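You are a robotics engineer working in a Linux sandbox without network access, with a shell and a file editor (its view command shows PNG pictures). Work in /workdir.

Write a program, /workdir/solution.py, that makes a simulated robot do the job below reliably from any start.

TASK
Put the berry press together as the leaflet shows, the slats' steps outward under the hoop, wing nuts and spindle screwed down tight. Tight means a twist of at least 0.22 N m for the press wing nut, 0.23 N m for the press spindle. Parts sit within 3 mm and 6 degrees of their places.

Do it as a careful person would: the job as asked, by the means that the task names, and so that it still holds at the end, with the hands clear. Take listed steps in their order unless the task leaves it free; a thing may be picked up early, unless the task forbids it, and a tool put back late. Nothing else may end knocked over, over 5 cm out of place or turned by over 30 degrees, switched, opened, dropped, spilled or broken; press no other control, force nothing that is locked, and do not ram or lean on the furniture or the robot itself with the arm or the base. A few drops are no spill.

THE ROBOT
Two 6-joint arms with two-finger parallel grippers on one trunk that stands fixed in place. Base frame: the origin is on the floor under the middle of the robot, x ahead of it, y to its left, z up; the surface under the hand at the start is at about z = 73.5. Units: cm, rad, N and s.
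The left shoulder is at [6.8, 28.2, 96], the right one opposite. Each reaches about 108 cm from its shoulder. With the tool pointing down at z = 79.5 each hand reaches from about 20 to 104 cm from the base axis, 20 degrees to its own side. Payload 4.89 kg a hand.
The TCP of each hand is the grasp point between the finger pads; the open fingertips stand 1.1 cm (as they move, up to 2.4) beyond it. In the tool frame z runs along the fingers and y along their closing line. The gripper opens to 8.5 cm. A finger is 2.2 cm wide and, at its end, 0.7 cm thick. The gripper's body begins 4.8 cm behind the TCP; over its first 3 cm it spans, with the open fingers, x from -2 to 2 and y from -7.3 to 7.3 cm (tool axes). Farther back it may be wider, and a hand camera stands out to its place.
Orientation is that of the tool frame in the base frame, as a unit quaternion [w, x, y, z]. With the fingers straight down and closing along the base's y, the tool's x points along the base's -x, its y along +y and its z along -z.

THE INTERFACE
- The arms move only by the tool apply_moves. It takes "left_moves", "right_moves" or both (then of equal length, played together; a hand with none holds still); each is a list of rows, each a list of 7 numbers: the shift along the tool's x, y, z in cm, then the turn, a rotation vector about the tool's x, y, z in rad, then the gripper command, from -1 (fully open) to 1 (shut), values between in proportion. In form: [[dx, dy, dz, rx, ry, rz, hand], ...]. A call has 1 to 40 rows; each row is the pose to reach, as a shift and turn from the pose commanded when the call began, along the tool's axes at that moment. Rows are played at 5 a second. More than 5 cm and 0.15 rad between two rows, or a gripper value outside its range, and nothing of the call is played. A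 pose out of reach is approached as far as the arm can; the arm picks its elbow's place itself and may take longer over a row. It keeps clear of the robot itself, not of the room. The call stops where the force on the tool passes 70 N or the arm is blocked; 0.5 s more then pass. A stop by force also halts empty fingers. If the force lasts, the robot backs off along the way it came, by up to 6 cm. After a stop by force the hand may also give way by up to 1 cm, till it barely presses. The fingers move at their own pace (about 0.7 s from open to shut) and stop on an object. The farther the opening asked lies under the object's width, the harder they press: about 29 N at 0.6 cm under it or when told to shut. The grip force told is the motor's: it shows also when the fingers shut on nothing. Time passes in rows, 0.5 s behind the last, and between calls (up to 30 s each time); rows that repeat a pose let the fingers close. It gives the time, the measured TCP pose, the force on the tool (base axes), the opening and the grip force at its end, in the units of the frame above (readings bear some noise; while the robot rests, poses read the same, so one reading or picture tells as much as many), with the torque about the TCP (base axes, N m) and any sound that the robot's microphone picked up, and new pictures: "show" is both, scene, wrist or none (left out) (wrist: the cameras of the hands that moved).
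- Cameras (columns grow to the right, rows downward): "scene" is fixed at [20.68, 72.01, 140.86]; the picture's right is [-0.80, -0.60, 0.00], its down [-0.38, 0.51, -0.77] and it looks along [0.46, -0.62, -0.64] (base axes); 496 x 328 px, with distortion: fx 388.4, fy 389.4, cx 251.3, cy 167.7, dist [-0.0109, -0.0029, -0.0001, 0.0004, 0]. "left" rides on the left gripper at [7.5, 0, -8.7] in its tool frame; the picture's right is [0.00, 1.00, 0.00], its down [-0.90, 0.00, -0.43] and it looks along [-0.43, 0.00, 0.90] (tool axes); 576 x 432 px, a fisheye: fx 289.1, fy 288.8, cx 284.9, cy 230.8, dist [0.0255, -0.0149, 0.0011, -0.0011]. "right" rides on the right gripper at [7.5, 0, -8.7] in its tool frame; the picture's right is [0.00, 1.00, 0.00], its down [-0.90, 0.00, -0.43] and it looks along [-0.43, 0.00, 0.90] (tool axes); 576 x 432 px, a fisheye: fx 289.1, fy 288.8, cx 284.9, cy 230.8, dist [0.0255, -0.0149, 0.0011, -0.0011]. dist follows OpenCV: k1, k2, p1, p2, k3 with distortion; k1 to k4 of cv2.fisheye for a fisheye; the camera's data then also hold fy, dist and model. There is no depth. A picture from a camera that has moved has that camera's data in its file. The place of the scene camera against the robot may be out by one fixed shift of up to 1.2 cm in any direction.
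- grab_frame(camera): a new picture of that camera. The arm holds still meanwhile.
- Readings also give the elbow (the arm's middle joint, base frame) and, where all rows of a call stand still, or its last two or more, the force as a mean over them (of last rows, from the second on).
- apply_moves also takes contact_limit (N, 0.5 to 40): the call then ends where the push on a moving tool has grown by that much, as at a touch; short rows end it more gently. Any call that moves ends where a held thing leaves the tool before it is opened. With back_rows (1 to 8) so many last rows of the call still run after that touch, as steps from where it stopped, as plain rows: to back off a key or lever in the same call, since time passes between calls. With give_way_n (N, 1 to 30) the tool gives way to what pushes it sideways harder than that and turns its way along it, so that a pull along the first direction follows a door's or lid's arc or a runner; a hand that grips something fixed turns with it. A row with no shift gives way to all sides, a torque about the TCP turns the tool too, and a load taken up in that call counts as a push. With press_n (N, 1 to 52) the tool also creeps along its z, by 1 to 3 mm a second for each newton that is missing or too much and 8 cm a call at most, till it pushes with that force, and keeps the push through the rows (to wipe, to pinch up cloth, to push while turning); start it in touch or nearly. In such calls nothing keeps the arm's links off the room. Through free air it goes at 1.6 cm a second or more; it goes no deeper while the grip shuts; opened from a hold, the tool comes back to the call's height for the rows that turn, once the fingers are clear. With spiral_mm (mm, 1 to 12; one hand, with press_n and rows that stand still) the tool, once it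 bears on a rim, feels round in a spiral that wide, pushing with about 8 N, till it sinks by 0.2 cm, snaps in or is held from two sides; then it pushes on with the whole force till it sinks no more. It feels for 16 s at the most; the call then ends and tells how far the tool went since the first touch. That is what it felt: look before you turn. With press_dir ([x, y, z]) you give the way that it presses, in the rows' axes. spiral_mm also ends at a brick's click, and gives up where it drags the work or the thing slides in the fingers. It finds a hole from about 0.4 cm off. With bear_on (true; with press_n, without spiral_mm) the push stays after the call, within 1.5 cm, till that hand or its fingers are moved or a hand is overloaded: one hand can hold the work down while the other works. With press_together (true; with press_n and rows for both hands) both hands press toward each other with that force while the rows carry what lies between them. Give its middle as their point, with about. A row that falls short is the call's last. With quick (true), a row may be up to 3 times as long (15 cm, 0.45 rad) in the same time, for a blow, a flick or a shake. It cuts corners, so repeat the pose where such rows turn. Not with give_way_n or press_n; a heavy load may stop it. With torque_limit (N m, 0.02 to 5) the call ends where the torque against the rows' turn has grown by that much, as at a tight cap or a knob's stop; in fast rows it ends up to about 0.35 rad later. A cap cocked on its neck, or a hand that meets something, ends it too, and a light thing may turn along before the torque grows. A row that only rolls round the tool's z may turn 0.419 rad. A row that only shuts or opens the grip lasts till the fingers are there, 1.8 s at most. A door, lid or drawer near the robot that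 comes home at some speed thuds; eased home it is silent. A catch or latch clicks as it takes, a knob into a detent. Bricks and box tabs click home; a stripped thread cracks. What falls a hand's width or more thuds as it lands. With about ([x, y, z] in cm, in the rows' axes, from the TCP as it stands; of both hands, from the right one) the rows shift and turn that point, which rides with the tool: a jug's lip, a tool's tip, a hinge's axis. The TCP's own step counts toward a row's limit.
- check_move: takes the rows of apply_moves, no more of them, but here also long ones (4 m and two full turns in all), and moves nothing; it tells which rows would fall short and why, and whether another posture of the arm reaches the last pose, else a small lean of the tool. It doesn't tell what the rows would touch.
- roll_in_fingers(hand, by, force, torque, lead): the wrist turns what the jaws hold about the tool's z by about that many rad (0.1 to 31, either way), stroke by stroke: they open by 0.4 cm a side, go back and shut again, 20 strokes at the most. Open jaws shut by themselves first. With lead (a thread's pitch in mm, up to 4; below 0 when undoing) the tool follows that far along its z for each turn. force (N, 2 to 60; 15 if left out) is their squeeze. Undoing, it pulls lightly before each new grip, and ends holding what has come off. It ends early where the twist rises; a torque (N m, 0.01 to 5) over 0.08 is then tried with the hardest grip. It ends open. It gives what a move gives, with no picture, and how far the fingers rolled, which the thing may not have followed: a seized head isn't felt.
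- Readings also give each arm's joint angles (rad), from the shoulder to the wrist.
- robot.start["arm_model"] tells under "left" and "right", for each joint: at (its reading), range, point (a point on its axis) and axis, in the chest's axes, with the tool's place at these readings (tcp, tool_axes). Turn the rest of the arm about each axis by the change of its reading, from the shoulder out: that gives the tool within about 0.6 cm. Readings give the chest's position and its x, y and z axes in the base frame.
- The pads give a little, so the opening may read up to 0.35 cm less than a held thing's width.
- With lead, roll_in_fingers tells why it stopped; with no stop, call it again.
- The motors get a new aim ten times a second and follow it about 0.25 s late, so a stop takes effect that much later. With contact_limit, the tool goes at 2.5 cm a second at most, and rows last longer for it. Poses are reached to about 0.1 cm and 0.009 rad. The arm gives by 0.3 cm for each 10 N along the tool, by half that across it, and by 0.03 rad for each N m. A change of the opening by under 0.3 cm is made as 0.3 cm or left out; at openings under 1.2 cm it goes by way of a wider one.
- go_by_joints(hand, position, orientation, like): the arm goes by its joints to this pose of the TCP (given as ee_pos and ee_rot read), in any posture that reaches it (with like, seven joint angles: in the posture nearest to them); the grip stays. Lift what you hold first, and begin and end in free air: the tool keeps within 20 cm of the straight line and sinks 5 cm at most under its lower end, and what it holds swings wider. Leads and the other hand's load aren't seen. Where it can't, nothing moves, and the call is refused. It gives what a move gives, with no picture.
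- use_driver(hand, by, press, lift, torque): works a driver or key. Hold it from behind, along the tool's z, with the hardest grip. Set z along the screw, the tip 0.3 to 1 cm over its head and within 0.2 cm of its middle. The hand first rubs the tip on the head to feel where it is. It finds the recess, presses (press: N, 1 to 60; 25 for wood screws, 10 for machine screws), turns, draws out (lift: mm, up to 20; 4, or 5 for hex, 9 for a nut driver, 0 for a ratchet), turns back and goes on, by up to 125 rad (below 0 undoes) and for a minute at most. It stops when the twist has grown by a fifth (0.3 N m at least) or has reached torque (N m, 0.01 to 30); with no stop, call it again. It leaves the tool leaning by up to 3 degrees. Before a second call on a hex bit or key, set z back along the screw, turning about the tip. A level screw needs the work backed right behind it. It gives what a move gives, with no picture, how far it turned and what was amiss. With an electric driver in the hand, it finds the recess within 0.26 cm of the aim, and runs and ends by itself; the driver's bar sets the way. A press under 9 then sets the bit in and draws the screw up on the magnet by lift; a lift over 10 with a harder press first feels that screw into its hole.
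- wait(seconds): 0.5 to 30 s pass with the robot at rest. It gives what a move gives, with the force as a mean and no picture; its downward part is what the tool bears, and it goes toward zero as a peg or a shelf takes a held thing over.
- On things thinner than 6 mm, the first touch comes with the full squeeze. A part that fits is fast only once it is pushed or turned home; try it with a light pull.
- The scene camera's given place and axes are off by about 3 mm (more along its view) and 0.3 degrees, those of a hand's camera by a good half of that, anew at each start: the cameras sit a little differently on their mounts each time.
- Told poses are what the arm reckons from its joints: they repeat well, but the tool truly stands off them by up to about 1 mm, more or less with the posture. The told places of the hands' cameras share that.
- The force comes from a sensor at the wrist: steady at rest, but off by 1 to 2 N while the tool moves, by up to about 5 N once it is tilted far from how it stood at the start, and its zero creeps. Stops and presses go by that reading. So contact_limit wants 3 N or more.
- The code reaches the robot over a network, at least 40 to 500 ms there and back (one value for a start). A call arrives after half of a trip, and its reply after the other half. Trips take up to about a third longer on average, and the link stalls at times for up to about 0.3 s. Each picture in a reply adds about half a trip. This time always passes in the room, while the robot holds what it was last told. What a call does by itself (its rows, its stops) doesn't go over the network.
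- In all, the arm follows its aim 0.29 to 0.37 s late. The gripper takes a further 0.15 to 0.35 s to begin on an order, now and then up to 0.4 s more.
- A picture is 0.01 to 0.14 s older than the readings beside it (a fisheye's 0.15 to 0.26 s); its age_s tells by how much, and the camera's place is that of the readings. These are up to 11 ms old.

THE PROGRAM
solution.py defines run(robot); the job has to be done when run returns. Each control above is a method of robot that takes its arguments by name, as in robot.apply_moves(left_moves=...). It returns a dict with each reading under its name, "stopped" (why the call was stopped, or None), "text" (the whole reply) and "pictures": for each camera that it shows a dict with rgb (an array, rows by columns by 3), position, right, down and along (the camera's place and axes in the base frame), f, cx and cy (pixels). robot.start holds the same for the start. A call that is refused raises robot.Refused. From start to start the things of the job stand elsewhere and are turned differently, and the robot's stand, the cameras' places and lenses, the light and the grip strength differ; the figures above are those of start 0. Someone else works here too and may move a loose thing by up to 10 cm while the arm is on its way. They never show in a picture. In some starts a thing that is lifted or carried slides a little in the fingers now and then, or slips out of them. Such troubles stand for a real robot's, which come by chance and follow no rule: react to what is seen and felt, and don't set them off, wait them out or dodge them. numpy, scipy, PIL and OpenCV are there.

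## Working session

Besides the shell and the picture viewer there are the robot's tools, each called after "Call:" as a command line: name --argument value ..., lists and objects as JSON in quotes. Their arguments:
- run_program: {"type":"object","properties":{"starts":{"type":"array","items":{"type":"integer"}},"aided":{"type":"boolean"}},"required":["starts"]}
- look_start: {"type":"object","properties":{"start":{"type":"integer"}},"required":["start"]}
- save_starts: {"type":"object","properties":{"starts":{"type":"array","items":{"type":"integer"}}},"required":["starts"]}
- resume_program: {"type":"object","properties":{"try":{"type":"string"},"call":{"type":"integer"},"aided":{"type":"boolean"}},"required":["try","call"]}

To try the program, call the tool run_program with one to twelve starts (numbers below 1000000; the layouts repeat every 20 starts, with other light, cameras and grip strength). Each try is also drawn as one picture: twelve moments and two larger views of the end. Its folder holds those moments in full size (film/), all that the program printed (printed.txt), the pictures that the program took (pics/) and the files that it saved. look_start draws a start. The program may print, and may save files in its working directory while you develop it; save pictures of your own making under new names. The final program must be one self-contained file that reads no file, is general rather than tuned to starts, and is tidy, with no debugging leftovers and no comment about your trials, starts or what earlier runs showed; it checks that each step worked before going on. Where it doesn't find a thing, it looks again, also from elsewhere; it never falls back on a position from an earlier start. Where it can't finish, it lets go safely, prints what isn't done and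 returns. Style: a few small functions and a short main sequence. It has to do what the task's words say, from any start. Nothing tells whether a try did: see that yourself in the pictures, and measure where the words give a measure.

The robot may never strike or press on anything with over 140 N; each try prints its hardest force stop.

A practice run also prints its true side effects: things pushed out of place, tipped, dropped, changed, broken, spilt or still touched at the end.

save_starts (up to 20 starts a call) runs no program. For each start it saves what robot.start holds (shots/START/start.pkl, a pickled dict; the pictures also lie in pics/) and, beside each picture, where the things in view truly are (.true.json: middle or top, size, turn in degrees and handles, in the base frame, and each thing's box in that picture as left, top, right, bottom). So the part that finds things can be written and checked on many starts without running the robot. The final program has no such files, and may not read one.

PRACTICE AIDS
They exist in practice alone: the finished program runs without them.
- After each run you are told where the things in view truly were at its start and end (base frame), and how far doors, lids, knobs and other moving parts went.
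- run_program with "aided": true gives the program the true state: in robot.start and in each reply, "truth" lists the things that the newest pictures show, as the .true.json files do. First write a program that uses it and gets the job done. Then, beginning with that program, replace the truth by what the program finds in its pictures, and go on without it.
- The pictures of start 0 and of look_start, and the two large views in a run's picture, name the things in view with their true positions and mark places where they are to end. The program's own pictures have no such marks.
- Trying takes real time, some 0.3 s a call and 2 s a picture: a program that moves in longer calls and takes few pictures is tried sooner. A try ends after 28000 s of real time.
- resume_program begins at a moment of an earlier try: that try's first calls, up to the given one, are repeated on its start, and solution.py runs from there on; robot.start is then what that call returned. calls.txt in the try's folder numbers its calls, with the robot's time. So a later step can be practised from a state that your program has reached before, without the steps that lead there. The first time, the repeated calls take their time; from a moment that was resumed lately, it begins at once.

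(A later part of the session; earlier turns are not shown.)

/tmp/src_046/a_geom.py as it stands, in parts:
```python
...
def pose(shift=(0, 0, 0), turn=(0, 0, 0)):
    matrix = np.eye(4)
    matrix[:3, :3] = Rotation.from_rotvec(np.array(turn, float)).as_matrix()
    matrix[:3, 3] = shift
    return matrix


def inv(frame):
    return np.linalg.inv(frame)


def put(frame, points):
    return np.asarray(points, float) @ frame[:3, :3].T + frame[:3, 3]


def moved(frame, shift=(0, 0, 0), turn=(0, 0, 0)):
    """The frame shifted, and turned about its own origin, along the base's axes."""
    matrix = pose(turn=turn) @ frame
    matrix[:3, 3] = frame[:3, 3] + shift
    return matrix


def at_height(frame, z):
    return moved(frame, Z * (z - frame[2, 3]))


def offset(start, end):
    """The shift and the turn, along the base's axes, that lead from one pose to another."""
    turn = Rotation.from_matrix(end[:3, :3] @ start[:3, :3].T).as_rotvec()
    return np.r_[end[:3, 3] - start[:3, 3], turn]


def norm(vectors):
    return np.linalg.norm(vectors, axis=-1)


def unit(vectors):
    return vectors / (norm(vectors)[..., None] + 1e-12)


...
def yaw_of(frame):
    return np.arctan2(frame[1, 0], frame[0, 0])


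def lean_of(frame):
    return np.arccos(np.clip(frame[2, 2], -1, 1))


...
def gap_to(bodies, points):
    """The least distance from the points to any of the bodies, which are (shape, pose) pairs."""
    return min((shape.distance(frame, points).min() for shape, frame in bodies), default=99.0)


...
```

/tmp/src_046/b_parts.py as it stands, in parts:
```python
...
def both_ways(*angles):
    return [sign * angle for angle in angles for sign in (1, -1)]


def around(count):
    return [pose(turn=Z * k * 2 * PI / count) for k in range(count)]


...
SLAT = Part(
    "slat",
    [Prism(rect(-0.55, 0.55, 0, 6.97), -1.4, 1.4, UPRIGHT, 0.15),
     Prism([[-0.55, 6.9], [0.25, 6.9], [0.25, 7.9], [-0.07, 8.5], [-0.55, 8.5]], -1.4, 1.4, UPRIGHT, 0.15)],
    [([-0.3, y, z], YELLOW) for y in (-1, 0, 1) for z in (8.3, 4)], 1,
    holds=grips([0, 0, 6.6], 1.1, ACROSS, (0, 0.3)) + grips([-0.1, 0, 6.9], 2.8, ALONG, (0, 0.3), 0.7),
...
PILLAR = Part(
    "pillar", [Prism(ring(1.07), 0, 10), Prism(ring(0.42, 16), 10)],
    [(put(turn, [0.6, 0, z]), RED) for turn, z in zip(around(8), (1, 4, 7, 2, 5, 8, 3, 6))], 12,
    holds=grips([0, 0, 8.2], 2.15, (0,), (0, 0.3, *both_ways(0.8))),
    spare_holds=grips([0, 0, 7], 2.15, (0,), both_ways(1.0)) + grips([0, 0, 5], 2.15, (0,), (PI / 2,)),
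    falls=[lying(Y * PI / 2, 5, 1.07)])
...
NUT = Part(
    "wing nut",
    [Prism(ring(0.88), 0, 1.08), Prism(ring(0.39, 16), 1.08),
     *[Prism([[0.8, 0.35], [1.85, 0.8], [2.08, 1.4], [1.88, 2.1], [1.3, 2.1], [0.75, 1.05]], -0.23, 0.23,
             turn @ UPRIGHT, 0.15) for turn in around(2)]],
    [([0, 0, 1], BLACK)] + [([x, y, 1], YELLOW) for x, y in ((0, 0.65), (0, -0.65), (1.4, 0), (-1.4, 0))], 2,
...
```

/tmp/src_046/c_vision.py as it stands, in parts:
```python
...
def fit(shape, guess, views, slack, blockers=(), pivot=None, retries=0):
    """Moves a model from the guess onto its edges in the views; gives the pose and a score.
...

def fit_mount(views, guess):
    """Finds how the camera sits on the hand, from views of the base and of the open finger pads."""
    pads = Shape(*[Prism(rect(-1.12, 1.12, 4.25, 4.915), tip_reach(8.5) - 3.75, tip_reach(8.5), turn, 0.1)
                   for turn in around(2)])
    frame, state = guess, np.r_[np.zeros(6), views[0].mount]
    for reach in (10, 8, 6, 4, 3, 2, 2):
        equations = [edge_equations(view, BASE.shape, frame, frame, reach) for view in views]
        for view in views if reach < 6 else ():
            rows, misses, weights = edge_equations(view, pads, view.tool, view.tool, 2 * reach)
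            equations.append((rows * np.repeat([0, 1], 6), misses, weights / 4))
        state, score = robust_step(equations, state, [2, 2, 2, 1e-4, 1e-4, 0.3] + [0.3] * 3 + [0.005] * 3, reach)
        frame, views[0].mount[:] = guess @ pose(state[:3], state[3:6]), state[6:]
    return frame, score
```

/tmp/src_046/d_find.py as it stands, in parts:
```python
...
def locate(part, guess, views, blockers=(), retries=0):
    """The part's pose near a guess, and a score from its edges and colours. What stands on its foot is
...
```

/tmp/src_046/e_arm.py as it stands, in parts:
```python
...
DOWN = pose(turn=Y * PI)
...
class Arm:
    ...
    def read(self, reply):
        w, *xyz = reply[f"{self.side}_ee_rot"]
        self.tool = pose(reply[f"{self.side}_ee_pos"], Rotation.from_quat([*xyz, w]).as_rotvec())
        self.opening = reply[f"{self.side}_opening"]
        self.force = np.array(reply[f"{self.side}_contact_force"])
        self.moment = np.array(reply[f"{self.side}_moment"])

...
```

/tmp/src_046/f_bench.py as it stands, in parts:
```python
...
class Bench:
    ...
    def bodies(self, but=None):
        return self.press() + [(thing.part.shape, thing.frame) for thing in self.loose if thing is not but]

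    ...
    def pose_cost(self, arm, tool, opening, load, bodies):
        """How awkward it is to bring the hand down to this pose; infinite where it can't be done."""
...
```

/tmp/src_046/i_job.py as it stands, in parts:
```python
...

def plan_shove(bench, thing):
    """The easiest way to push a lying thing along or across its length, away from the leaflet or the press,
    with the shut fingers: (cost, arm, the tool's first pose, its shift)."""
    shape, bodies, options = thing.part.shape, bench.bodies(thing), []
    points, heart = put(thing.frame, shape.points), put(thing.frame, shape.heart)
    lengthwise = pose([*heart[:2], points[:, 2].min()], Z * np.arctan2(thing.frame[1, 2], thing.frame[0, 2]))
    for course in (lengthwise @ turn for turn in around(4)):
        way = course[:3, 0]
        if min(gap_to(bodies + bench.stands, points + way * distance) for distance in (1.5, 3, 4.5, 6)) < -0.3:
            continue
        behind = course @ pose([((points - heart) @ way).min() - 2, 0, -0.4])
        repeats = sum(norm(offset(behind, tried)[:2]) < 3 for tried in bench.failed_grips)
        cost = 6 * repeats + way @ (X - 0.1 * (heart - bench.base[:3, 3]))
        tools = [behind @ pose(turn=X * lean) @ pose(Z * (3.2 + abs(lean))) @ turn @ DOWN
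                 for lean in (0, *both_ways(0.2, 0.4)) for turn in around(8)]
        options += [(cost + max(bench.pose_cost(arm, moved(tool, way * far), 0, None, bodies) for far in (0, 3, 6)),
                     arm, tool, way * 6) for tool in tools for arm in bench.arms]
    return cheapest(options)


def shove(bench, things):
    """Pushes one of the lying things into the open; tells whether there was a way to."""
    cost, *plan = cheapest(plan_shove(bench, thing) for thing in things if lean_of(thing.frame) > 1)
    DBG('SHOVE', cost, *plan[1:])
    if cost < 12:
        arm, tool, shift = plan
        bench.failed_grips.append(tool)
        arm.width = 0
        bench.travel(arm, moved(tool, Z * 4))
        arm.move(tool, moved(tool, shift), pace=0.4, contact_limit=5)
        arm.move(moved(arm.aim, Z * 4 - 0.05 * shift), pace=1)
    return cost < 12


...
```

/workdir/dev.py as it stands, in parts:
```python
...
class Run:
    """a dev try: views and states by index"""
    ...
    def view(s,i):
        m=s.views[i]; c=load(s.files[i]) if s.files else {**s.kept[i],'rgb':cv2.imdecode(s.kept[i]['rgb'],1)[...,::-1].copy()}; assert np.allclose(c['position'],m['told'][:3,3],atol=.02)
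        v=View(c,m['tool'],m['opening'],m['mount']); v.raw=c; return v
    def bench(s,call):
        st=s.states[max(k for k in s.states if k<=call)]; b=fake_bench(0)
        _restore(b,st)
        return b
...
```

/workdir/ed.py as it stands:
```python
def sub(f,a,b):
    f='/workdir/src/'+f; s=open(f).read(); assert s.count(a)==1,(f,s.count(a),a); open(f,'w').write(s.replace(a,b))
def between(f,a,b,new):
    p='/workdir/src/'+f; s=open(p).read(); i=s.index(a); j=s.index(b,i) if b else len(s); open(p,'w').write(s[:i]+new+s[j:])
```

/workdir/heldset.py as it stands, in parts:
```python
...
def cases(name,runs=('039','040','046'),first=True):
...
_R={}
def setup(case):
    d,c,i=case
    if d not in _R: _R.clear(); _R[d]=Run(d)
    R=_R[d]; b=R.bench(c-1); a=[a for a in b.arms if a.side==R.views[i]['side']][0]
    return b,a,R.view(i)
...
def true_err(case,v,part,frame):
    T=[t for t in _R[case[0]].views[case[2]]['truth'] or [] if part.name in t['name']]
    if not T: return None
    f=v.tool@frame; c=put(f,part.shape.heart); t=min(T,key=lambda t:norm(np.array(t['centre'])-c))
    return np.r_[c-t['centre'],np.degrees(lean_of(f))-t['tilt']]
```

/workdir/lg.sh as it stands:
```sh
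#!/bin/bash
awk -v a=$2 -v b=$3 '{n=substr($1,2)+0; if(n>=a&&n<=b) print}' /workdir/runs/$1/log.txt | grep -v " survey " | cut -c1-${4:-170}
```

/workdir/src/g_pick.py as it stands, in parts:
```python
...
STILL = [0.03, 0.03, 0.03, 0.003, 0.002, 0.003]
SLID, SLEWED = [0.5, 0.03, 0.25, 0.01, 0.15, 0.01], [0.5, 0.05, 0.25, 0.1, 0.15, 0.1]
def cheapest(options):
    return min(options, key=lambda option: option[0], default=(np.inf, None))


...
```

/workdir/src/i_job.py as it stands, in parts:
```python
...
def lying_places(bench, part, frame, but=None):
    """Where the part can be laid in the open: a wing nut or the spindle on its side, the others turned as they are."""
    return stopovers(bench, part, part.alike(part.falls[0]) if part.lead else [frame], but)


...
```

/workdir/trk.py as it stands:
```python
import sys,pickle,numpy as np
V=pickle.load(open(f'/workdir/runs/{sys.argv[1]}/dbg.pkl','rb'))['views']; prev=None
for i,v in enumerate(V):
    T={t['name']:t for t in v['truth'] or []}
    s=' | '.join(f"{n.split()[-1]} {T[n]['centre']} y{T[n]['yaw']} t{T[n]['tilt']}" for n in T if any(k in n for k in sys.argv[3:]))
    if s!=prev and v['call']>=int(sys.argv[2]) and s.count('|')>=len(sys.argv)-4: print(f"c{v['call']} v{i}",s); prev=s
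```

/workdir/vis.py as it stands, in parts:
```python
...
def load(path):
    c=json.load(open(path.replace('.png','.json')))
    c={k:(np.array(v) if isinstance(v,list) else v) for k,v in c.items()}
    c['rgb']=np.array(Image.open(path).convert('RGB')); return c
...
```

```bash
cd /workdir; cat > /tmp/t.py <<'E'
exec(open('heldset.py').read())
np.set_printoptions(precision=2)
def one(d):
    R=Run(d); out=[]
    for k,side in enumerate(('left','right')):
        idx=[i for i in range(19) if R.views[i]['side']==side]
        cal=list(range(2+4*k,6+4*k))
        b=R.bench(40); row=[d[9:],side]
        for ids in (cal,idx):
            vs=[R.view(i) for i in ids]; m=np.zeros(6)
            for v in vs: v.mount=m
            f,s=fit_mount(vs,b.base); row+=[len(ids),np.r_[m[:3],np.degrees(m[3:])].round(2),f[:3,3].round(2),round(s,2)]
        t=[t for t in R.views[3]['truth'] if 'base' in t['name']][0]
        g=cv2.Laplacian(vs[2].rgb[...,1],-1); row+=[round(float(np.percentile(abs(g),99)),1),t['foot_top_z']]
        out.append(row)
    return out
with Pool(2) as p:
    for rows in p.map(one,sorted(glob.glob('runs/046_*'))):
        for r in rows: print(*r)
E
time OMP_NUM_THREADS=1 OPENBLAS_NUM_THREADS=1 python3 - < /tmp/t.py
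```

```text
start24 left 4 [ 0.05 -0.05  0.15 -0.05  0.16  0.1 ] [62.54 -8.54 74.29] 0.62 8 [ 0.06 -0.03  0.16  0.02  0.1   0.2 ] [62.54 -8.53 74.23] 0.59 45.5 [74.4, 90.6]
start24 right 4 [ 0.14  0.02 -0.06 -0.04  0.19  0.09] [62.53 -8.55 74.29] 0.61 11 [ 0.13  0.07 -0.09  0.05  0.23 -0.01] [62.53 -8.55 74.3 ] 0.6 55.2 [74.4, 90.6]
start25 left 4 [-0.26  0.06  0.12 -0.1   0.15  0.15] [72.5   5.33 74.13] 0.61 11 [-0.29  0.05  0.15 -0.09  0.25 -0.11] [72.51  5.34 74.07] 0.58 38.6 [74.4, 90.6]
start25 right 4 [ 0.16  0.01 -0.1   0.07 -0.   -0.  ] [72.47  5.36 74.24] 0.62 8 [ 0.17  0.04 -0.1   0.15 -0.03 -0.05] [72.47  5.36 74.22] 0.6 52.0 [74.4, 90.6]
start27 left 4 [-0.06 -0.01 -0.27 -0.02  0.01  0.02] [72.49 -3.51 74.3 ] 0.63 8 [-0.02 -0.01 -0.27 -0.02 -0.08  0.04] [72.49 -3.51 74.25] 0.61 72.8 [74.4, 90.6]
start27 right 4 [ 0.03 -0.09 -0.27  0.03  0.22  0.15] [72.49 -3.52 74.3 ] 0.61 11 [ 0.06 -0.07 -0.27  0.08  0.13  0.24] [72.49 -3.52 74.28] 0.6 58.9 [74.4, 90.6]
start28 left 4 [-0.06 -0.13  0.02  0.02  0.02  0.02] [77.51  1.55 74.32] 0.62 11 [-0.07 -0.1   0.02  0.06  0.04 -0.07] [77.5   1.55 74.3 ] 0.6 43.8 [74.4, 90.6]
start28 right 4 [ 0.23 -0.   -0.   -0.05  0.   -0.05] [77.52  1.48 74.3 ] 0.61 8 [ 0.25  0.02  0.02  0.02 -0.05 -0.07] [77.52  1.48 74.26] 0.59 38.3 [74.4, 90.6]
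start29 left 4 [-0.04 -0.02  0.17  0.1   0.09  0.06] [57.84 -7.79 74.21] 0.6 8 [-0.01 -0.08  0.17 -0.01  0.05  0.13] [57.84 -7.8  74.25] 0.57 31.3 [74.4, 90.6]
start29 right 4 [ 0.18  0.04 -0.1   0.01  0.08  0.05] [57.82 -7.75 74.16] 0.61 11 [ 0.21  0.09 -0.11  0.1   0.04 -0.  ] [57.82 -7.75 74.16] 0.6 43.4 [74.4, 90.6]
start30 left 4 [-0.06  0.08  0.3  -0.06  0.06  0.04] [72.82  5.82 74.29] 0.63 11 [-0.03  0.11  0.33  0.01 -0.02  0.12] [72.82  5.82 74.26] 0.61 53.1 [74.4, 90.6]
start30 right 4 [ 0.21  0.05 -0.13 -0.05  0.14  0.08] [72.86  5.92 74.31] 0.63 8 [ 0.19  0.07 -0.11  0.06  0.2  -0.06] [72.86  5.91 74.24] 0.61 77.0 [74.4, 90.6]
start31 left 4 [ 0.01 -0.13  0.1  -0.13  0.17  0.1 ] [72.49 -3.52 74.24] 0.63 8 [ 0.03 -0.11  0.09 -0.07  0.15  0.02] [72.49 -3.52 74.2 ] 0.61 74.9 [74.4, 90.6]
start31 right 4 [ 0.26 -0.03 -0.3  -0.15  0.06  0.02] [72.54 -3.56 74.33] 0.61 11 [ 0.26 -0.01 -0.29 -0.11  0.05  0.03] [72.54 -3.56 74.29] 0.6 51.4 [74.4, 90.6]
start32 left 4 [-0.08  0.12  0.19  0.16  0.05  0.04] [57.53  1.45 74.19] 0.63 11 [-0.09  0.13  0.17  0.16  0.08 -0.09] [57.53  1.45 74.23] 0.61 79.7 [74.4, 90.6]
start32 right 4 [0.27 0.16 0.05 0.   0.2  0.04] [57.47  1.51 74.11] 0.58 8 [ 0.28  0.16  0.06 -0.    0.19  0.04] [57.47  1.51 74.1 ] 0.56 28.5 [74.4, 90.6]
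start33 left 4 [-0.12  0.15  0.3  -0.02  0.09  0.07] [67.57 -8.47 74.35] 0.63 8 [-0.08  0.17  0.3   0.03 -0.03  0.23] [67.56 -8.47 74.29] 0.61 55.3 [74.4, 90.6]
start33 right 4 [ 0.22  0.15 -0.09 -0.13  0.02  0.02] [67.51 -8.48 74.25] 0.61 11 [ 0.23  0.17 -0.1  -0.09 -0.01  0.03] [67.51 -8.48 74.26] 0.59 42.2 [74.4, 90.6]
start34 left 4 [-0.07  0.04 -0.01  0.03  0.07  0.06] [77.51 11.5  74.26] 0.63 11 [-0.07  0.06 -0.01  0.06  0.08 -0.02] [77.51 11.5  74.24] 0.6 43.3 [74.4, 90.6]
start34 right 4 [ 0.03 -0.08  0.24  0.05  0.1   0.04] [77.51 11.47 74.28] 0.63 8 [ 0.05 -0.09  0.25  0.04  0.06  0.  ] [77.51 11.47 74.27] 0.61 47.5 [74.4, 90.6]
start35 left 4 [ 0.03 -0.09  0.42  0.04  0.03 -0.02] [58.66  4.43 74.29] 0.62 11 [ 0.03 -0.1   0.44  0.04  0.02 -0.03] [58.67  4.43 74.25] 0.61 56.8 [74.4, 90.6]
start35 right 4 [ 0.24  0.03 -0.17  0.09  0.18  0.08] [58.67  4.45 74.26] 0.63 8 [ 0.22  0.06 -0.19  0.13  0.25 -0.06] [58.67  4.44 74.25] 0.61 56.4 [74.4, 90.6]
start36 left 4 [0.1  0.03 0.31 0.17 0.17 0.06] [62.49  6.42 74.29] 0.62 11 [ 0.08  0.03  0.33  0.2   0.22 -0.06] [62.49  6.41 74.29] 0.6 42.7 [74.4, 90.6]
start36 right 4 [ 0.08 -0.01 -0.24  0.03 -0.1  -0.03] [62.51  6.43 74.33] 0.63 8 [ 0.11  0.02 -0.24  0.13 -0.19  0.1 ] [62.51  6.42 74.27] 0.61 66.5 [74.4, 90.6]
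real	0m20.887s
user	0m38.752s
sys	0m0.499s
```

```bash
cd /workdir; cat > /tmp/t.py <<'E'
exec(open('heldset.py').read())
np.set_printoptions(precision=2)
import inspect
src=open('src/c_vision.py').read(); exec(src[src.index('def fit_mount'):].replace('fit_mount','fit_mount2').replace('[2, 2, 2, 1e-4','[2, 2, 1e-3, 1e-4'))
def one(case):
    b,a,v=setup(case); R=_R[case[0]]; i=case[2]
    if abs(R.views[i]['opening']-1.8)>0.2 or lean_of(v.tool@a.load.frame)>0.1: return None
    k=('left','right').index(a.side); cal=[R.view(j) for j in range(2+4*k,6+4*k)]
    sv=[R.view(i-2),R.view(i-1)]; out=[]
    b0=R.bench(case[1]-4); th=min([t for t in b0.loose if t.part is NUT],key=lambda t:norm(t.frame[:2,3]-v.tool[:2,3]))
    T=min([t for t in R.views[i-1]['truth'] if 'nut' in t['name']],key=lambda t:norm(t['centre'][:2]-v.tool[:2,3]))
    gt=th.frame@inv(a.load.frame)
    for mode in (0,1,2):
        m=a.mount.copy()
        for w in cal+sv+[v]: w.mount=m
        if mode==2: fit_mount2(cal,at_height(b.mat,74.38))
        f,_=locate(NUT,at_height(th.frame,74.38) if mode else th.frame,sv,b0.bodies(th))
        e=(np.r_[f[:2,3]-T['centre'][:2],0])@v.tool[:3,:3]
        h,s=fit(NUT.shape,v.tool@inv(gt)@f,[v],[0.5,0.5,0.003,0.003,0.003,0.003],b.bodies(),v.tool@pose(Z*1.5),retries=1)
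        e2=true_err(case,v,NUT,inv(v.tool)@h)[:3]@v.tool[:3,:3]
        out.append([e[0],e[1],e2[0],e2[1],s])
    return case,a.side,b.mat[2,3],np.array(out)
with Pool(2) as p: rs=[r for r in p.map(one,cases('wing nut',('040','046'))) if r]
for c,s,z,o in rs:
    if z<74.24: print(c[0][5:],s,round(z,2),*o)
A=np.array([r[3] for r in rs]); print(len(A),'mean\n',A.mean(0),'\nstd\n',A.std(0))
E
time OMP_NUM_THREADS=1 OPENBLAS_NUM_THREADS=1 python3 - < /tmp/t.py
```

```text
040_start12 right 74.23 [ 0.   -0.02 -0.09  0.02  0.67] [ 0.07 -0.01  0.02  0.03  0.63] [ 0.   -0.   -0.09  0.05  0.66]
040_start12 right 74.23 [ 0.   -0.   -0.05  0.07  0.66] [ 0.06 -0.    0.05  0.07  0.61] [-0.01  0.01 -0.06  0.1   0.67]
040_start20 right 74.23 [-0.16 -0.01 -0.19 -0.01  0.67] [-0.07 -0.01 -0.08 -0.01  0.65] [-0.14  0.   -0.16  0.01  0.67]
040_start20 right 74.23 [-0.15 -0.02 -0.21 -0.04  0.7 ] [-0.08 -0.01 -0.09 -0.04  0.67] [-0.14 -0.   -0.19 -0.02  0.7 ]
040_start23 left 74.16 [-0.13  0.05 -0.13  0.1   0.7 ] [-0.03  0.05  0.03  0.1   0.7 ] [-0.1   0.05 -0.07  0.11  0.72]
040_start23 right 74.16 [-0.1   0.03 -0.08  0.08  0.63] [0.   0.04 0.05 0.07 0.57] [-0.1   0.04 -0.08  0.09  0.63]
040_start7 right 74.19 [ 0.01 -0.01 -0.04 -0.04  0.63] [ 0.1  -0.01  0.1  -0.04  0.59] [ 0.03 -0.01 -0.01 -0.03  0.63]
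040_start7 right 74.19 [-0.    0.01 -0.01  0.02  0.69] [0.08 0.   0.11 0.02 0.63] [0.02 0.01 0.02 0.03 0.69]
046_start25 right 74.23 [ 0.03  0.03 -0.04 -0.05  0.74] [ 0.08  0.03  0.06 -0.04  0.72] [ 0.02  0.03 -0.04 -0.03  0.74]
046_start25 right 74.23 [-0.05 -0.02 -0.08  0.07  0.66] [ 0.01 -0.02  0.02  0.07  0.65] [-0.05 -0.01 -0.09  0.08  0.66]
046_start25 left 74.23 [-0.08 -0.03 -0.01  0.02  0.65] [-0.02 -0.03  0.1   0.02  0.59] [-0.13 -0.03 -0.08  0.03  0.67]
046_start29 right 74.15 [-0.1  -0.03 -0.09 -0.01  0.65] [ 0.01 -0.03  0.06 -0.01  0.61] [-0.1  -0.01 -0.09  0.01  0.66]
046_start29 right 74.15 [-0.04  0.01 -0.07 -0.01  0.65] [ 0.07  0.01  0.09 -0.01  0.61] [-0.04  0.02 -0.07  0.01  0.64]
046_start32 right 74.12 [-0.01  0.06 -0.13  0.07  0.67] [0.12 0.06 0.05 0.06 0.59] [ 0.    0.07 -0.12  0.07  0.67]
046_start32 right 74.12 [-0.07  0.01 -0.14  0.01  0.57] [0.04 0.01 0.02 0.01 0.51] [-0.07  0.02 -0.13  0.02  0.57]
49 mean
 [[-0.03 -0.01 -0.06  0.01  0.68]
 [ 0.02 -0.01  0.02  0.01  0.66]
 [-0.03 -0.   -0.05  0.02  0.68]] 
std
 [[0.06 0.04 0.06 0.04 0.04]
 [0.05 0.04 0.06 0.04 0.05]
 [0.05 0.04 0.06 0.05 0.04]]
real	0m33.930s
user	1m1.081s
sys	0m0.942s
```

```bash
cd /workdir; ./lg.sh 046_start25 455 600 130 | grep -v TEXT | awk '!/lowered/ || ++n%3==0 || /c49[0-9]|c50/' | head -60; python3 trk.py 046_start25 300 base | head; ./lg.sh 046_start31 398 416 130 | grep -v TEXT
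```

```text
c456 v118 gripped [-0.04 -0.06 -0.01]d[0.1 0.1 -0.7] 1.79 [-0.1 -0.2 0.6]
c458 v119 held wing nut [-0.07 0.04 0.1]d[-0.1 -0.6 -0.3] 0.72 1.79
c460 v120 held wing nut [-0.15 -0.04 0.16]d[-0. -0.1 0.2] 0.44 1.79
c460 v120 base [0.11 -0.02 0.]d[0. -0. 0.2] 0.65
c460 v120 miss [0.16 -0.09 -0.61]d[0.2 -0.3 0.9] lag [0.07 -0.06 -0.03]d[-0.2 0.2 -0.5]
c462 v121 held wing nut [0. -0.01 0.]d[-0. -0. 0.] 0.66 1.79
c462 v121 base [0.01 -0.02 0.]d[0. -0. -0.] 0.65
c462 v121 miss [-0.04 -0.05 0.01]d[0.2 -0.3 0.4] lag [0.06 0.03 -0.01]d[-0.2 0.3 -0.4]
c468 v121 lowered [-0.03 0.04 1.37]d[-0.4 -0.1 0.1] [-0.7 0. 0.2] [0.02 -0.01 0.04]
c474 v122 held wing nut [0.01 -0.01 0.]d[-0. 0. -0.] 0.54 1.79
c474 v122 base [0. 0.01 -0.]d[0. -0. 0.] 0.66
c474 v122 miss [-0.04 0.04 -0.78]d[-0.1 -0.1 -0.1] lag [0.04 -0.03 -0.01]d[0.1 0.1 0.1]
c476 v123 held wing nut [0. 0.01 0.]d[0. 0. -0.] 0.59 1.79
c476 v123 base [-0.01 -0.01 0.]d[0. -0. -0.1] 0.65
c476 v123 miss [0.02 -0.01 -0.04]d[-0.1 -0.1 -0.1] lag [-0.03 0. 0.04]d[0.1 0.1 0.1]
c478 v123 lowered [-0.02 0.02 1.45]d[0.1 0.1 0.1] [-0.2 -0.2 0.9] [0. 0. 0.03]
c484 v123 lowered [-0.01 0.01 1.3]d[0.1 -0.1 0.1] [-0.7 0.3 0.5] [-0.03 -0.04 0.04]
c490 v123 lowered [0.01 0.03 1.44]d[0.1 -0.1 0.1] [-0.5 -0.5 1.1] [0.04 -0.06 0.03]
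c492 v123 lowered [0.06 0.01 1.44]d[-0.4 0.2 -0.4] [-0.3 -0.1 0.7] [-0.02 0. 0.05]
c494 v123 lowered [-0.04 -0.02 1.45]d[0.1 0.1 0.1] [-0.4 -0.5 0.6] [0.07 0. 0.04]
c496 v124 held wing nut [0. 0.02 0.]d[0. 0. -0.] 0.50 1.79
c496 v124 base [-0. -0.02 -0.]d[0. 0. 0.1] 0.66
c496 v124 miss [0.02 -0.01 -0.77]d[-0.1 0.1 -0.1] lag [0. 0. -0.03]d[0.1 -0.1 0.2]
c498 v125 held wing nut [-0. -0.01 0.]d[-0. 0. 0.] 0.61 1.79
c498 v125 base [-0.01 0.04 -0.]d[0. -0. -0.1] 0.65
c498 v125 miss [0.01 0.01 -0.01]d[-0.1 -0.1 -0.1] lag [-0.03 0.02 0.01]d[0.1 0.1 0.]
c500 v125 lowered [0.02 -0.01 1.45]d[0.1 0.1 0.1] [-0.1 -0.2 0.5] [-0.02 0. 0.03]
c502 v125 lowered [-0.03 -0.02 1.44]d[0.1 0.1 0.1] [0. -0.5 0.8] [0.03 0. 0.03]
c504 v125 lowered [0.01 0.07 1.45]d[0.1 -0.2 -0.4] [-0.2 -0.1 0.9] [0. 0.01 0.03]
c506 v125 lowered [0.03 -0.03 1.08]d[0.1 -0.2 0.1] [-0.5 -0.3 0.7] [-0.03 -0.02 0.04]
c507 v125 lowered [-0. -0.08 0.55]d[0.1 -0.2 0.1] [-0.5 -0.9 0.1] [0.05 -0.02 0.04]
c508 v125 stroke 0.45 0.45 [-6.1 -9.4 2.5] [-0.13 0.12 0.05] 1.79
c514 v125 stroke 0.38 -0.01 [-7.5 -4.7 3.3] [-0.17 0.31 0.08] 1.67
c520 v125 twist 0.04 0.69 1.71
c521 v125 twist 0.04 0.63 1.71
c522 v125 twist 0.06 0.59 1.71
c523 v125 twist 0.07 0.53 1.71
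c524 v125 twist 0.07 0.49 1.71
c525 v125 twist 0.10 0.43 1.71
c526 v125 twist 0.09 0.39 1.71
c527 v125 twist 0.09 0.34 1.71
c528 v125 twist 0.09 0.28 1.71
c529 v125 twist 0.13 0.23 1.71
c530 v125 twist 0.11 0.19 1.71
c531 v125 twist 0.13 0.14 1.67
c532 v125 twist 0.12 0.09 1.67
c533 v125 twist 0.13 0.04 1.67
c534 v125 twist 0.12 -0.02 1.67
c535 v125 twist 0.12 -0.06 1.67
c536 v125 twist 0.11 -0.11 1.67
c537 v125 twist 0.12 -0.16 1.67
c538 v125 twist 0.09 -0.21 1.67
c539 v125 twist 0.09 -0.26 1.67
c540 v125 twist 0.13 -0.31 1.67
c541 v125 twist 0.11 -0.36 1.67
c542 v125 twist 0.10 -0.41 1.67
c543 v125 twist 0.10 -0.46 1.67
c544 v125 twist 0.08 -0.51 1.67
c545 v125 twist 0.09 -0.56 1.67
c546 v125 twist 0.11 -0.61 1.67
c304 v95 base [71.3, 5.3, 82.5] y-90.0 t0
c446 v116 base [71.3, 5.4, 82.5] y-90.0 t0
c599 v126 base [70.7, 6.0, 82.5] y-95.0 t0
c725 v144 base [70.8, 6.0, 82.5] y-95.0 t0
c400 v124 gripped [-0.01 -0.02 -0.02]d[-0.1 0.1 -0.2] 1.79 [0.6 -1. -0.5]
c402 v125 held wing nut [-0. 0. -0.]d[0. -0. -0.] 0.67 1.79
c404 v126 held wing nut [-0.67 0.07 0.8]d[-0.9 -7.1 -0.5] 0.62 1.79
c404 v126 base [0. 0. 0.]d[-0. -0. 0.] 0.72
c404 v126 miss [0.68 0.04 0.45]d[1.1 -7.2 -0.3] lag [-0. 0.04 -0.01]d[-0.1 0.1 -0.1]
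c406 v127 held wing nut [-0. -0.03 -0.]d[0. -0. 0.] 0.60 1.79
c406 v127 base [0.01 0.03 0.]d[-0. -0. -0.1] 0.72
c406 v127 miss [0.02 0.06 -0.01]d[0.1 -0. -0.1] lag [0.02 -0.05 0.01]d[-0.1 0. -0.]
c408 v127 lowered [-0.03 -0.05 1.14]d[-0.1 0.1 -0.] [1. -1.8 -0.4] [0.25 0.17 0.]
c409 v127 lowered [-0.01 -0.05 0.9]d[-0.1 0.1 -0.] [0.8 -1.3 0.2] [0.18 0.11 0.]
c410 v127 stroke 0.80 0.80 [-0.3 2.1 6.] [0.14 0.05 -0.02] 1.79
c415 v127 TROUBLE the fingers missed the wing nut
```

```bash
cd /workdir; cat > /tmp/t1.py <<'E'
exec(open('heldset.py').read())
import random
S=pickle.load(open('/tmp/S.pkl','rb')); random.seed(1)
C=cases('spindle',('040','046'),False)
for name,keep in (('slat',.07),('hoop',.2),('plunger',.25),('pillar',.25),('beam',.1),('wing nut',.45)):
    C+=[c for n,c,e0,e1 in S if n==name and (norm(e0[:3]-e1[:3])>0.15 or norm(e1[:3])>0.6 or random.random()<keep)]
low=[('runs/'+r[0],r[1],r[2]) for r in pickle.load(open('/tmp/low.pkl','rb')) if norm(r[5][:3])>0.1]
C=sorted(set(C+low)); print(len(C),flush=True)
SUNK=[0.04,0.03,0.4,0.01,0.15,0.01]
def one(case):
    b,a,v=setup(case); part=a.load.part; out=[]
    down=unit(-v.tool[2,:3]*[1,0,1])
    piv=v.tool@pose(Z*1.5); pg=piv@pose(turn=Y*np.arctan2(down[0],down[2]))
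    H=[('still',STILL,0*X,piv,0)]+[('sunk%.1f'%k,SUNK,k*down,pg,1) for k in (0,0.9,1.8)]
    H+=[(n+m,sl,sh,piv,3) for n,sl in (('slid',SLID),('slew',SLEWED)) for m,sh in (('0',0*X),('+x',.8*X),('-x',-.8*X),('z',.9*down),('zz',1.8*down)) if m!='zz' or part in (PILLAR,SLAT)]
    for name,slack,shift,p,r in H:
        f,s=fit(part.shape,v.tool@pose(shift)@a.load.frame,[v],slack,b.bodies(),p,retries=r)
        out.append((name,inv(v.tool)@f,s,true_err(case,v,part,inv(v.tool)@f)))
    return case,part.name,a.load.frame,down,_R[case[0]].views[case[2]]['opening'],out
with Pool(2) as p: rs=p.map(one,C,8)
pickle.dump(rs,open('/workdir/keep/H.pkl','wb'))
E
time OMP_NUM_THREADS=1 OPENBLAS_NUM_THREADS=1 python3 - < /tmp/t1.py
```

```text
357
Still running in the background as job /tmp/bash_jobs.1000/04cac4e81019 (pid 5048).
```

```bash
cd /workdir; ./lg.sh 046_start31 505 680 190 | grep -v "TEXT\| base \|placed\|strays spindle" | head -50; python3 - <<'E'
import pickle
V=pickle.load(open('/workdir/runs/046_start31/dbg.pkl','rb'))['views']; p=None
for i,v in enumerate(V):
    s=[(t['centre'],t['yaw'],t['tilt']) for t in v['truth'] if 'nut' in t['name'] and t['centre'][1]>8]
    if s and s!=p: print(v['call'],i,s); p=s
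E
```

```text
c506 v141 stroke 0.17 0.20 [-0.3 -1.1 0.] [0.19 0.02 0.] 1.79
c511 v141 stroke 0.11 0.12 [-0.8 1.1 0.4] [0.06 0. 0.02] 1.79
c517 v141 twist 0.03 -0.48 1.71
c518 v141 twist -0.03 -0.54 1.71
c519 v141 twist 0.05 -0.59 1.68
c520 v141 twist 0.10 -0.64 1.68
c521 v141 twist 0.11 -0.68 1.68
c522 v141 twist 0.11 -0.74 1.68
c523 v141 twist 0.13 -0.78 1.65
c524 v141 twist 0.16 -0.83 1.68
c525 v141 twist 0.17 -0.88 1.68
c526 v141 twist 0.21 -0.93 1.68
c527 v141 twist 0.26 -0.98 1.68
c528 v141 twist 0.32 -1.03 1.68
c529 v141 twist 0.34 -1.08 1.71
c530 v141 twist 0.35 -1.13 1.71
c533 v142 PLAN wing nut 82.10 False left [-0. -1.34 1.7]r[90. -77.3 -180.] 4.15
c533 v142 SHOVE 0.54 [76.54 9.79 77.21]r[83.2 0. -168.5] [0.71 5.96 0.]
c539 v142 TROUBLE the wing nut had to be pushed into the open
c570 v151 strays wing nut [0.61, 0.61, 0.46, 0.36, 0.31, 0.3]
c570 v151 at wing nut [4.33 20.93 1.26]r[-174. 2.8 120.1] 0.61
c570 v151 PLAN wing nut 44.99 False left [0. 1.34 1.7]r[90. 77.3 -180.] 4.15
c570 v151 SHOVE -1.86 [76.41 14.88 77.18]r[94.4 0. 168.5] [-0.46 5.98 0.]
c576 v151 TROUBLE the wing nut had to be pushed into the open
c606 v160 strays wing nut [0.58, 0.58, 0.52, 0.32, 0.31, 0.3]
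c606 v160 at wing nut [3.97 26.06 1.26]r[-163.4 2.1 121.6] 0.58
c606 v160 PLAN wing nut 89.09 False left [-0. -1.16 0.66]r[-90. -57.4 -0.] 4.15
c606 v160 SHOVE 3.13 [75.47 26.3 77.02]r[-164.7 0. 180.] [1.58 -5.79 0.]
c612 v160 TROUBLE the wing nut had to be pushed into the open
c642 v169 strays wing nut [0.6, 0.6, 0.39, 0.32, 0.3, 0.3]
c642 v169 at wing nut [4.13 22.62 0.89]r[171.5 18. 92.7] 0.60
c642 v169 PLAN wing nut 123.70 False left [-0. -1.34 1.7]r[90. -77.3 -180.] 4.15
c642 v169 SHOVE 3.13 [76.74 23.22 77.23]r[170.6 11.5 180.] [-0.98 -5.92 0.]
c647 v169 TROUBLE the wing nut had to be pushed into the open
c677 v178 strays wing nut [0.61, 0.61, 0.38, 0.37, 0.36, 0.36]
c677 v178 at wing nut [5.32 19.14 0.87]r[-148.7 19. 94.6] 0.61
c677 v178 PLAN wing nut 91.42 False left [-0. -1.34 1.7]r[90. -77.3 -180.] 4.15
c677 v178 SHOVE inf
c677 v178 TROUBLE no hand gets at the wing nut
419 128 [([76.3, 13.2, 75.2], 174.0, 123)]
546 143 [([76.9, 18.3, 75.2], -174.0, 123)]
583 152 [([76.3, 23.4, 75.2], -163.0, 123)]
619 161 [([77.0, 20.1, 75.3], 172.0, 90)]
654 170 [([77.4, 16.6, 75.3], -149.0, 89)]
```

```bash
cd /workdir; cat > /tmp/t.py <<'E'
exec(open('/workdir/ed.py').read())
between('i_job.py','def plan_shove','def shove(','''def free_courses(bench, thing):
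    """Ways to push a lying thing, along its own axes or the mat's: how cramped it then lies, a frame just
    behind it with x along the way, and the distance."""
    points, heart = (put(thing.frame, local) for local in (thing.part.shape.points, thing.part.shape.heart))
    for yaw in (np.arctan2(thing.frame[1, 2], thing.frame[0, 2]), yaw_of(bench.mat)):
        for course in (pose([*heart[:2], points[:, 2].min()], Z * yaw) @ turn for turn in around(4)):
            way = course[:3, 0]
            behind = course @ pose([((points - heart) @ way).min() - 2, 0, -0.4])
            repeats = sum(norm(offset(behind, tried)[:2]) < 3 for tried in bench.failed_grips)
            for distance in np.arange(1.5, 13, 1.5):
                gap = gap_to(bench.bodies(thing) + bench.stands, points + way * distance)
                x, y, _ = put(inv(bench.mat), heart + way * distance)
                if gap < -0.3 or x < -17:
                    break
                if distance > 4:
                    yield 6 * repeats + 0.3 * np.hypot(x + 15, abs(y) - 16) - min(gap, 4), behind, distance


def plan_shove(bench, thing):
    """The best way to push a lying thing toward the open with the shut fingers:
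    (cost, arm, the tool's first pose, its shift)."""
    bodies = bench.bodies(thing)
    for cramp, behind, distance in sorted(free_courses(bench, thing), key=lambda course: course[0]):
        tools = [behind @ pose(turn=X * lean) @ pose(Z * (3.2 + abs(lean))) @ turn @ DOWN
                 for lean in (0, *both_ways(0.2, 0.4)) for turn in around(8)]
        shift = behind[:3, 0] * distance
        cost, arm, tool = cheapest((max(bench.pose_cost(arm, moved(tool, shift * share), 0, None, bodies)
                                        for share in np.linspace(0, 1, 5)), arm, tool)
                                   for tool in tools for arm in bench.arms)
        if cost < 10:
            return cramp + cost, arm, tool, shift
    return np.inf, None


''')
sub('i_job.py','''    if cost < 12:
        arm, tool, shift = plan''','''    if cost < np.inf:
        arm, tool, shift = plan''')
sub('i_job.py','return cost < 12','return cost < np.inf')
E
python3 /tmp/t.py; grep -n "def shove" -A 14 src/i_job.py; cat /tmp/bash_jobs.1000/04cac4e81019/std*
```

```text
83:def shove(bench, things):
84-    """Pushes one of the lying things into the open; tells whether there was a way to."""
85-    cost, *plan = cheapest(plan_shove(bench, thing) for thing in things if lean_of(thing.frame) > 1)
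86-    DBG('SHOVE', cost, *plan[1:])
87-    if cost < np.inf:
88-        arm, tool, shift = plan
89-        bench.failed_grips.append(tool)
90-        arm.width = 0
91-        bench.travel(arm, moved(tool, Z * 4))
92-        arm.move(tool, moved(tool, shift), pace=0.4, contact_limit=5)
93-        arm.move(moved(arm.aim, Z * 4 - 0.05 * shift), pace=1)
94-    return cost < np.inf
95-
96-
97-def plan_fetch(bench, part, place):
357
```

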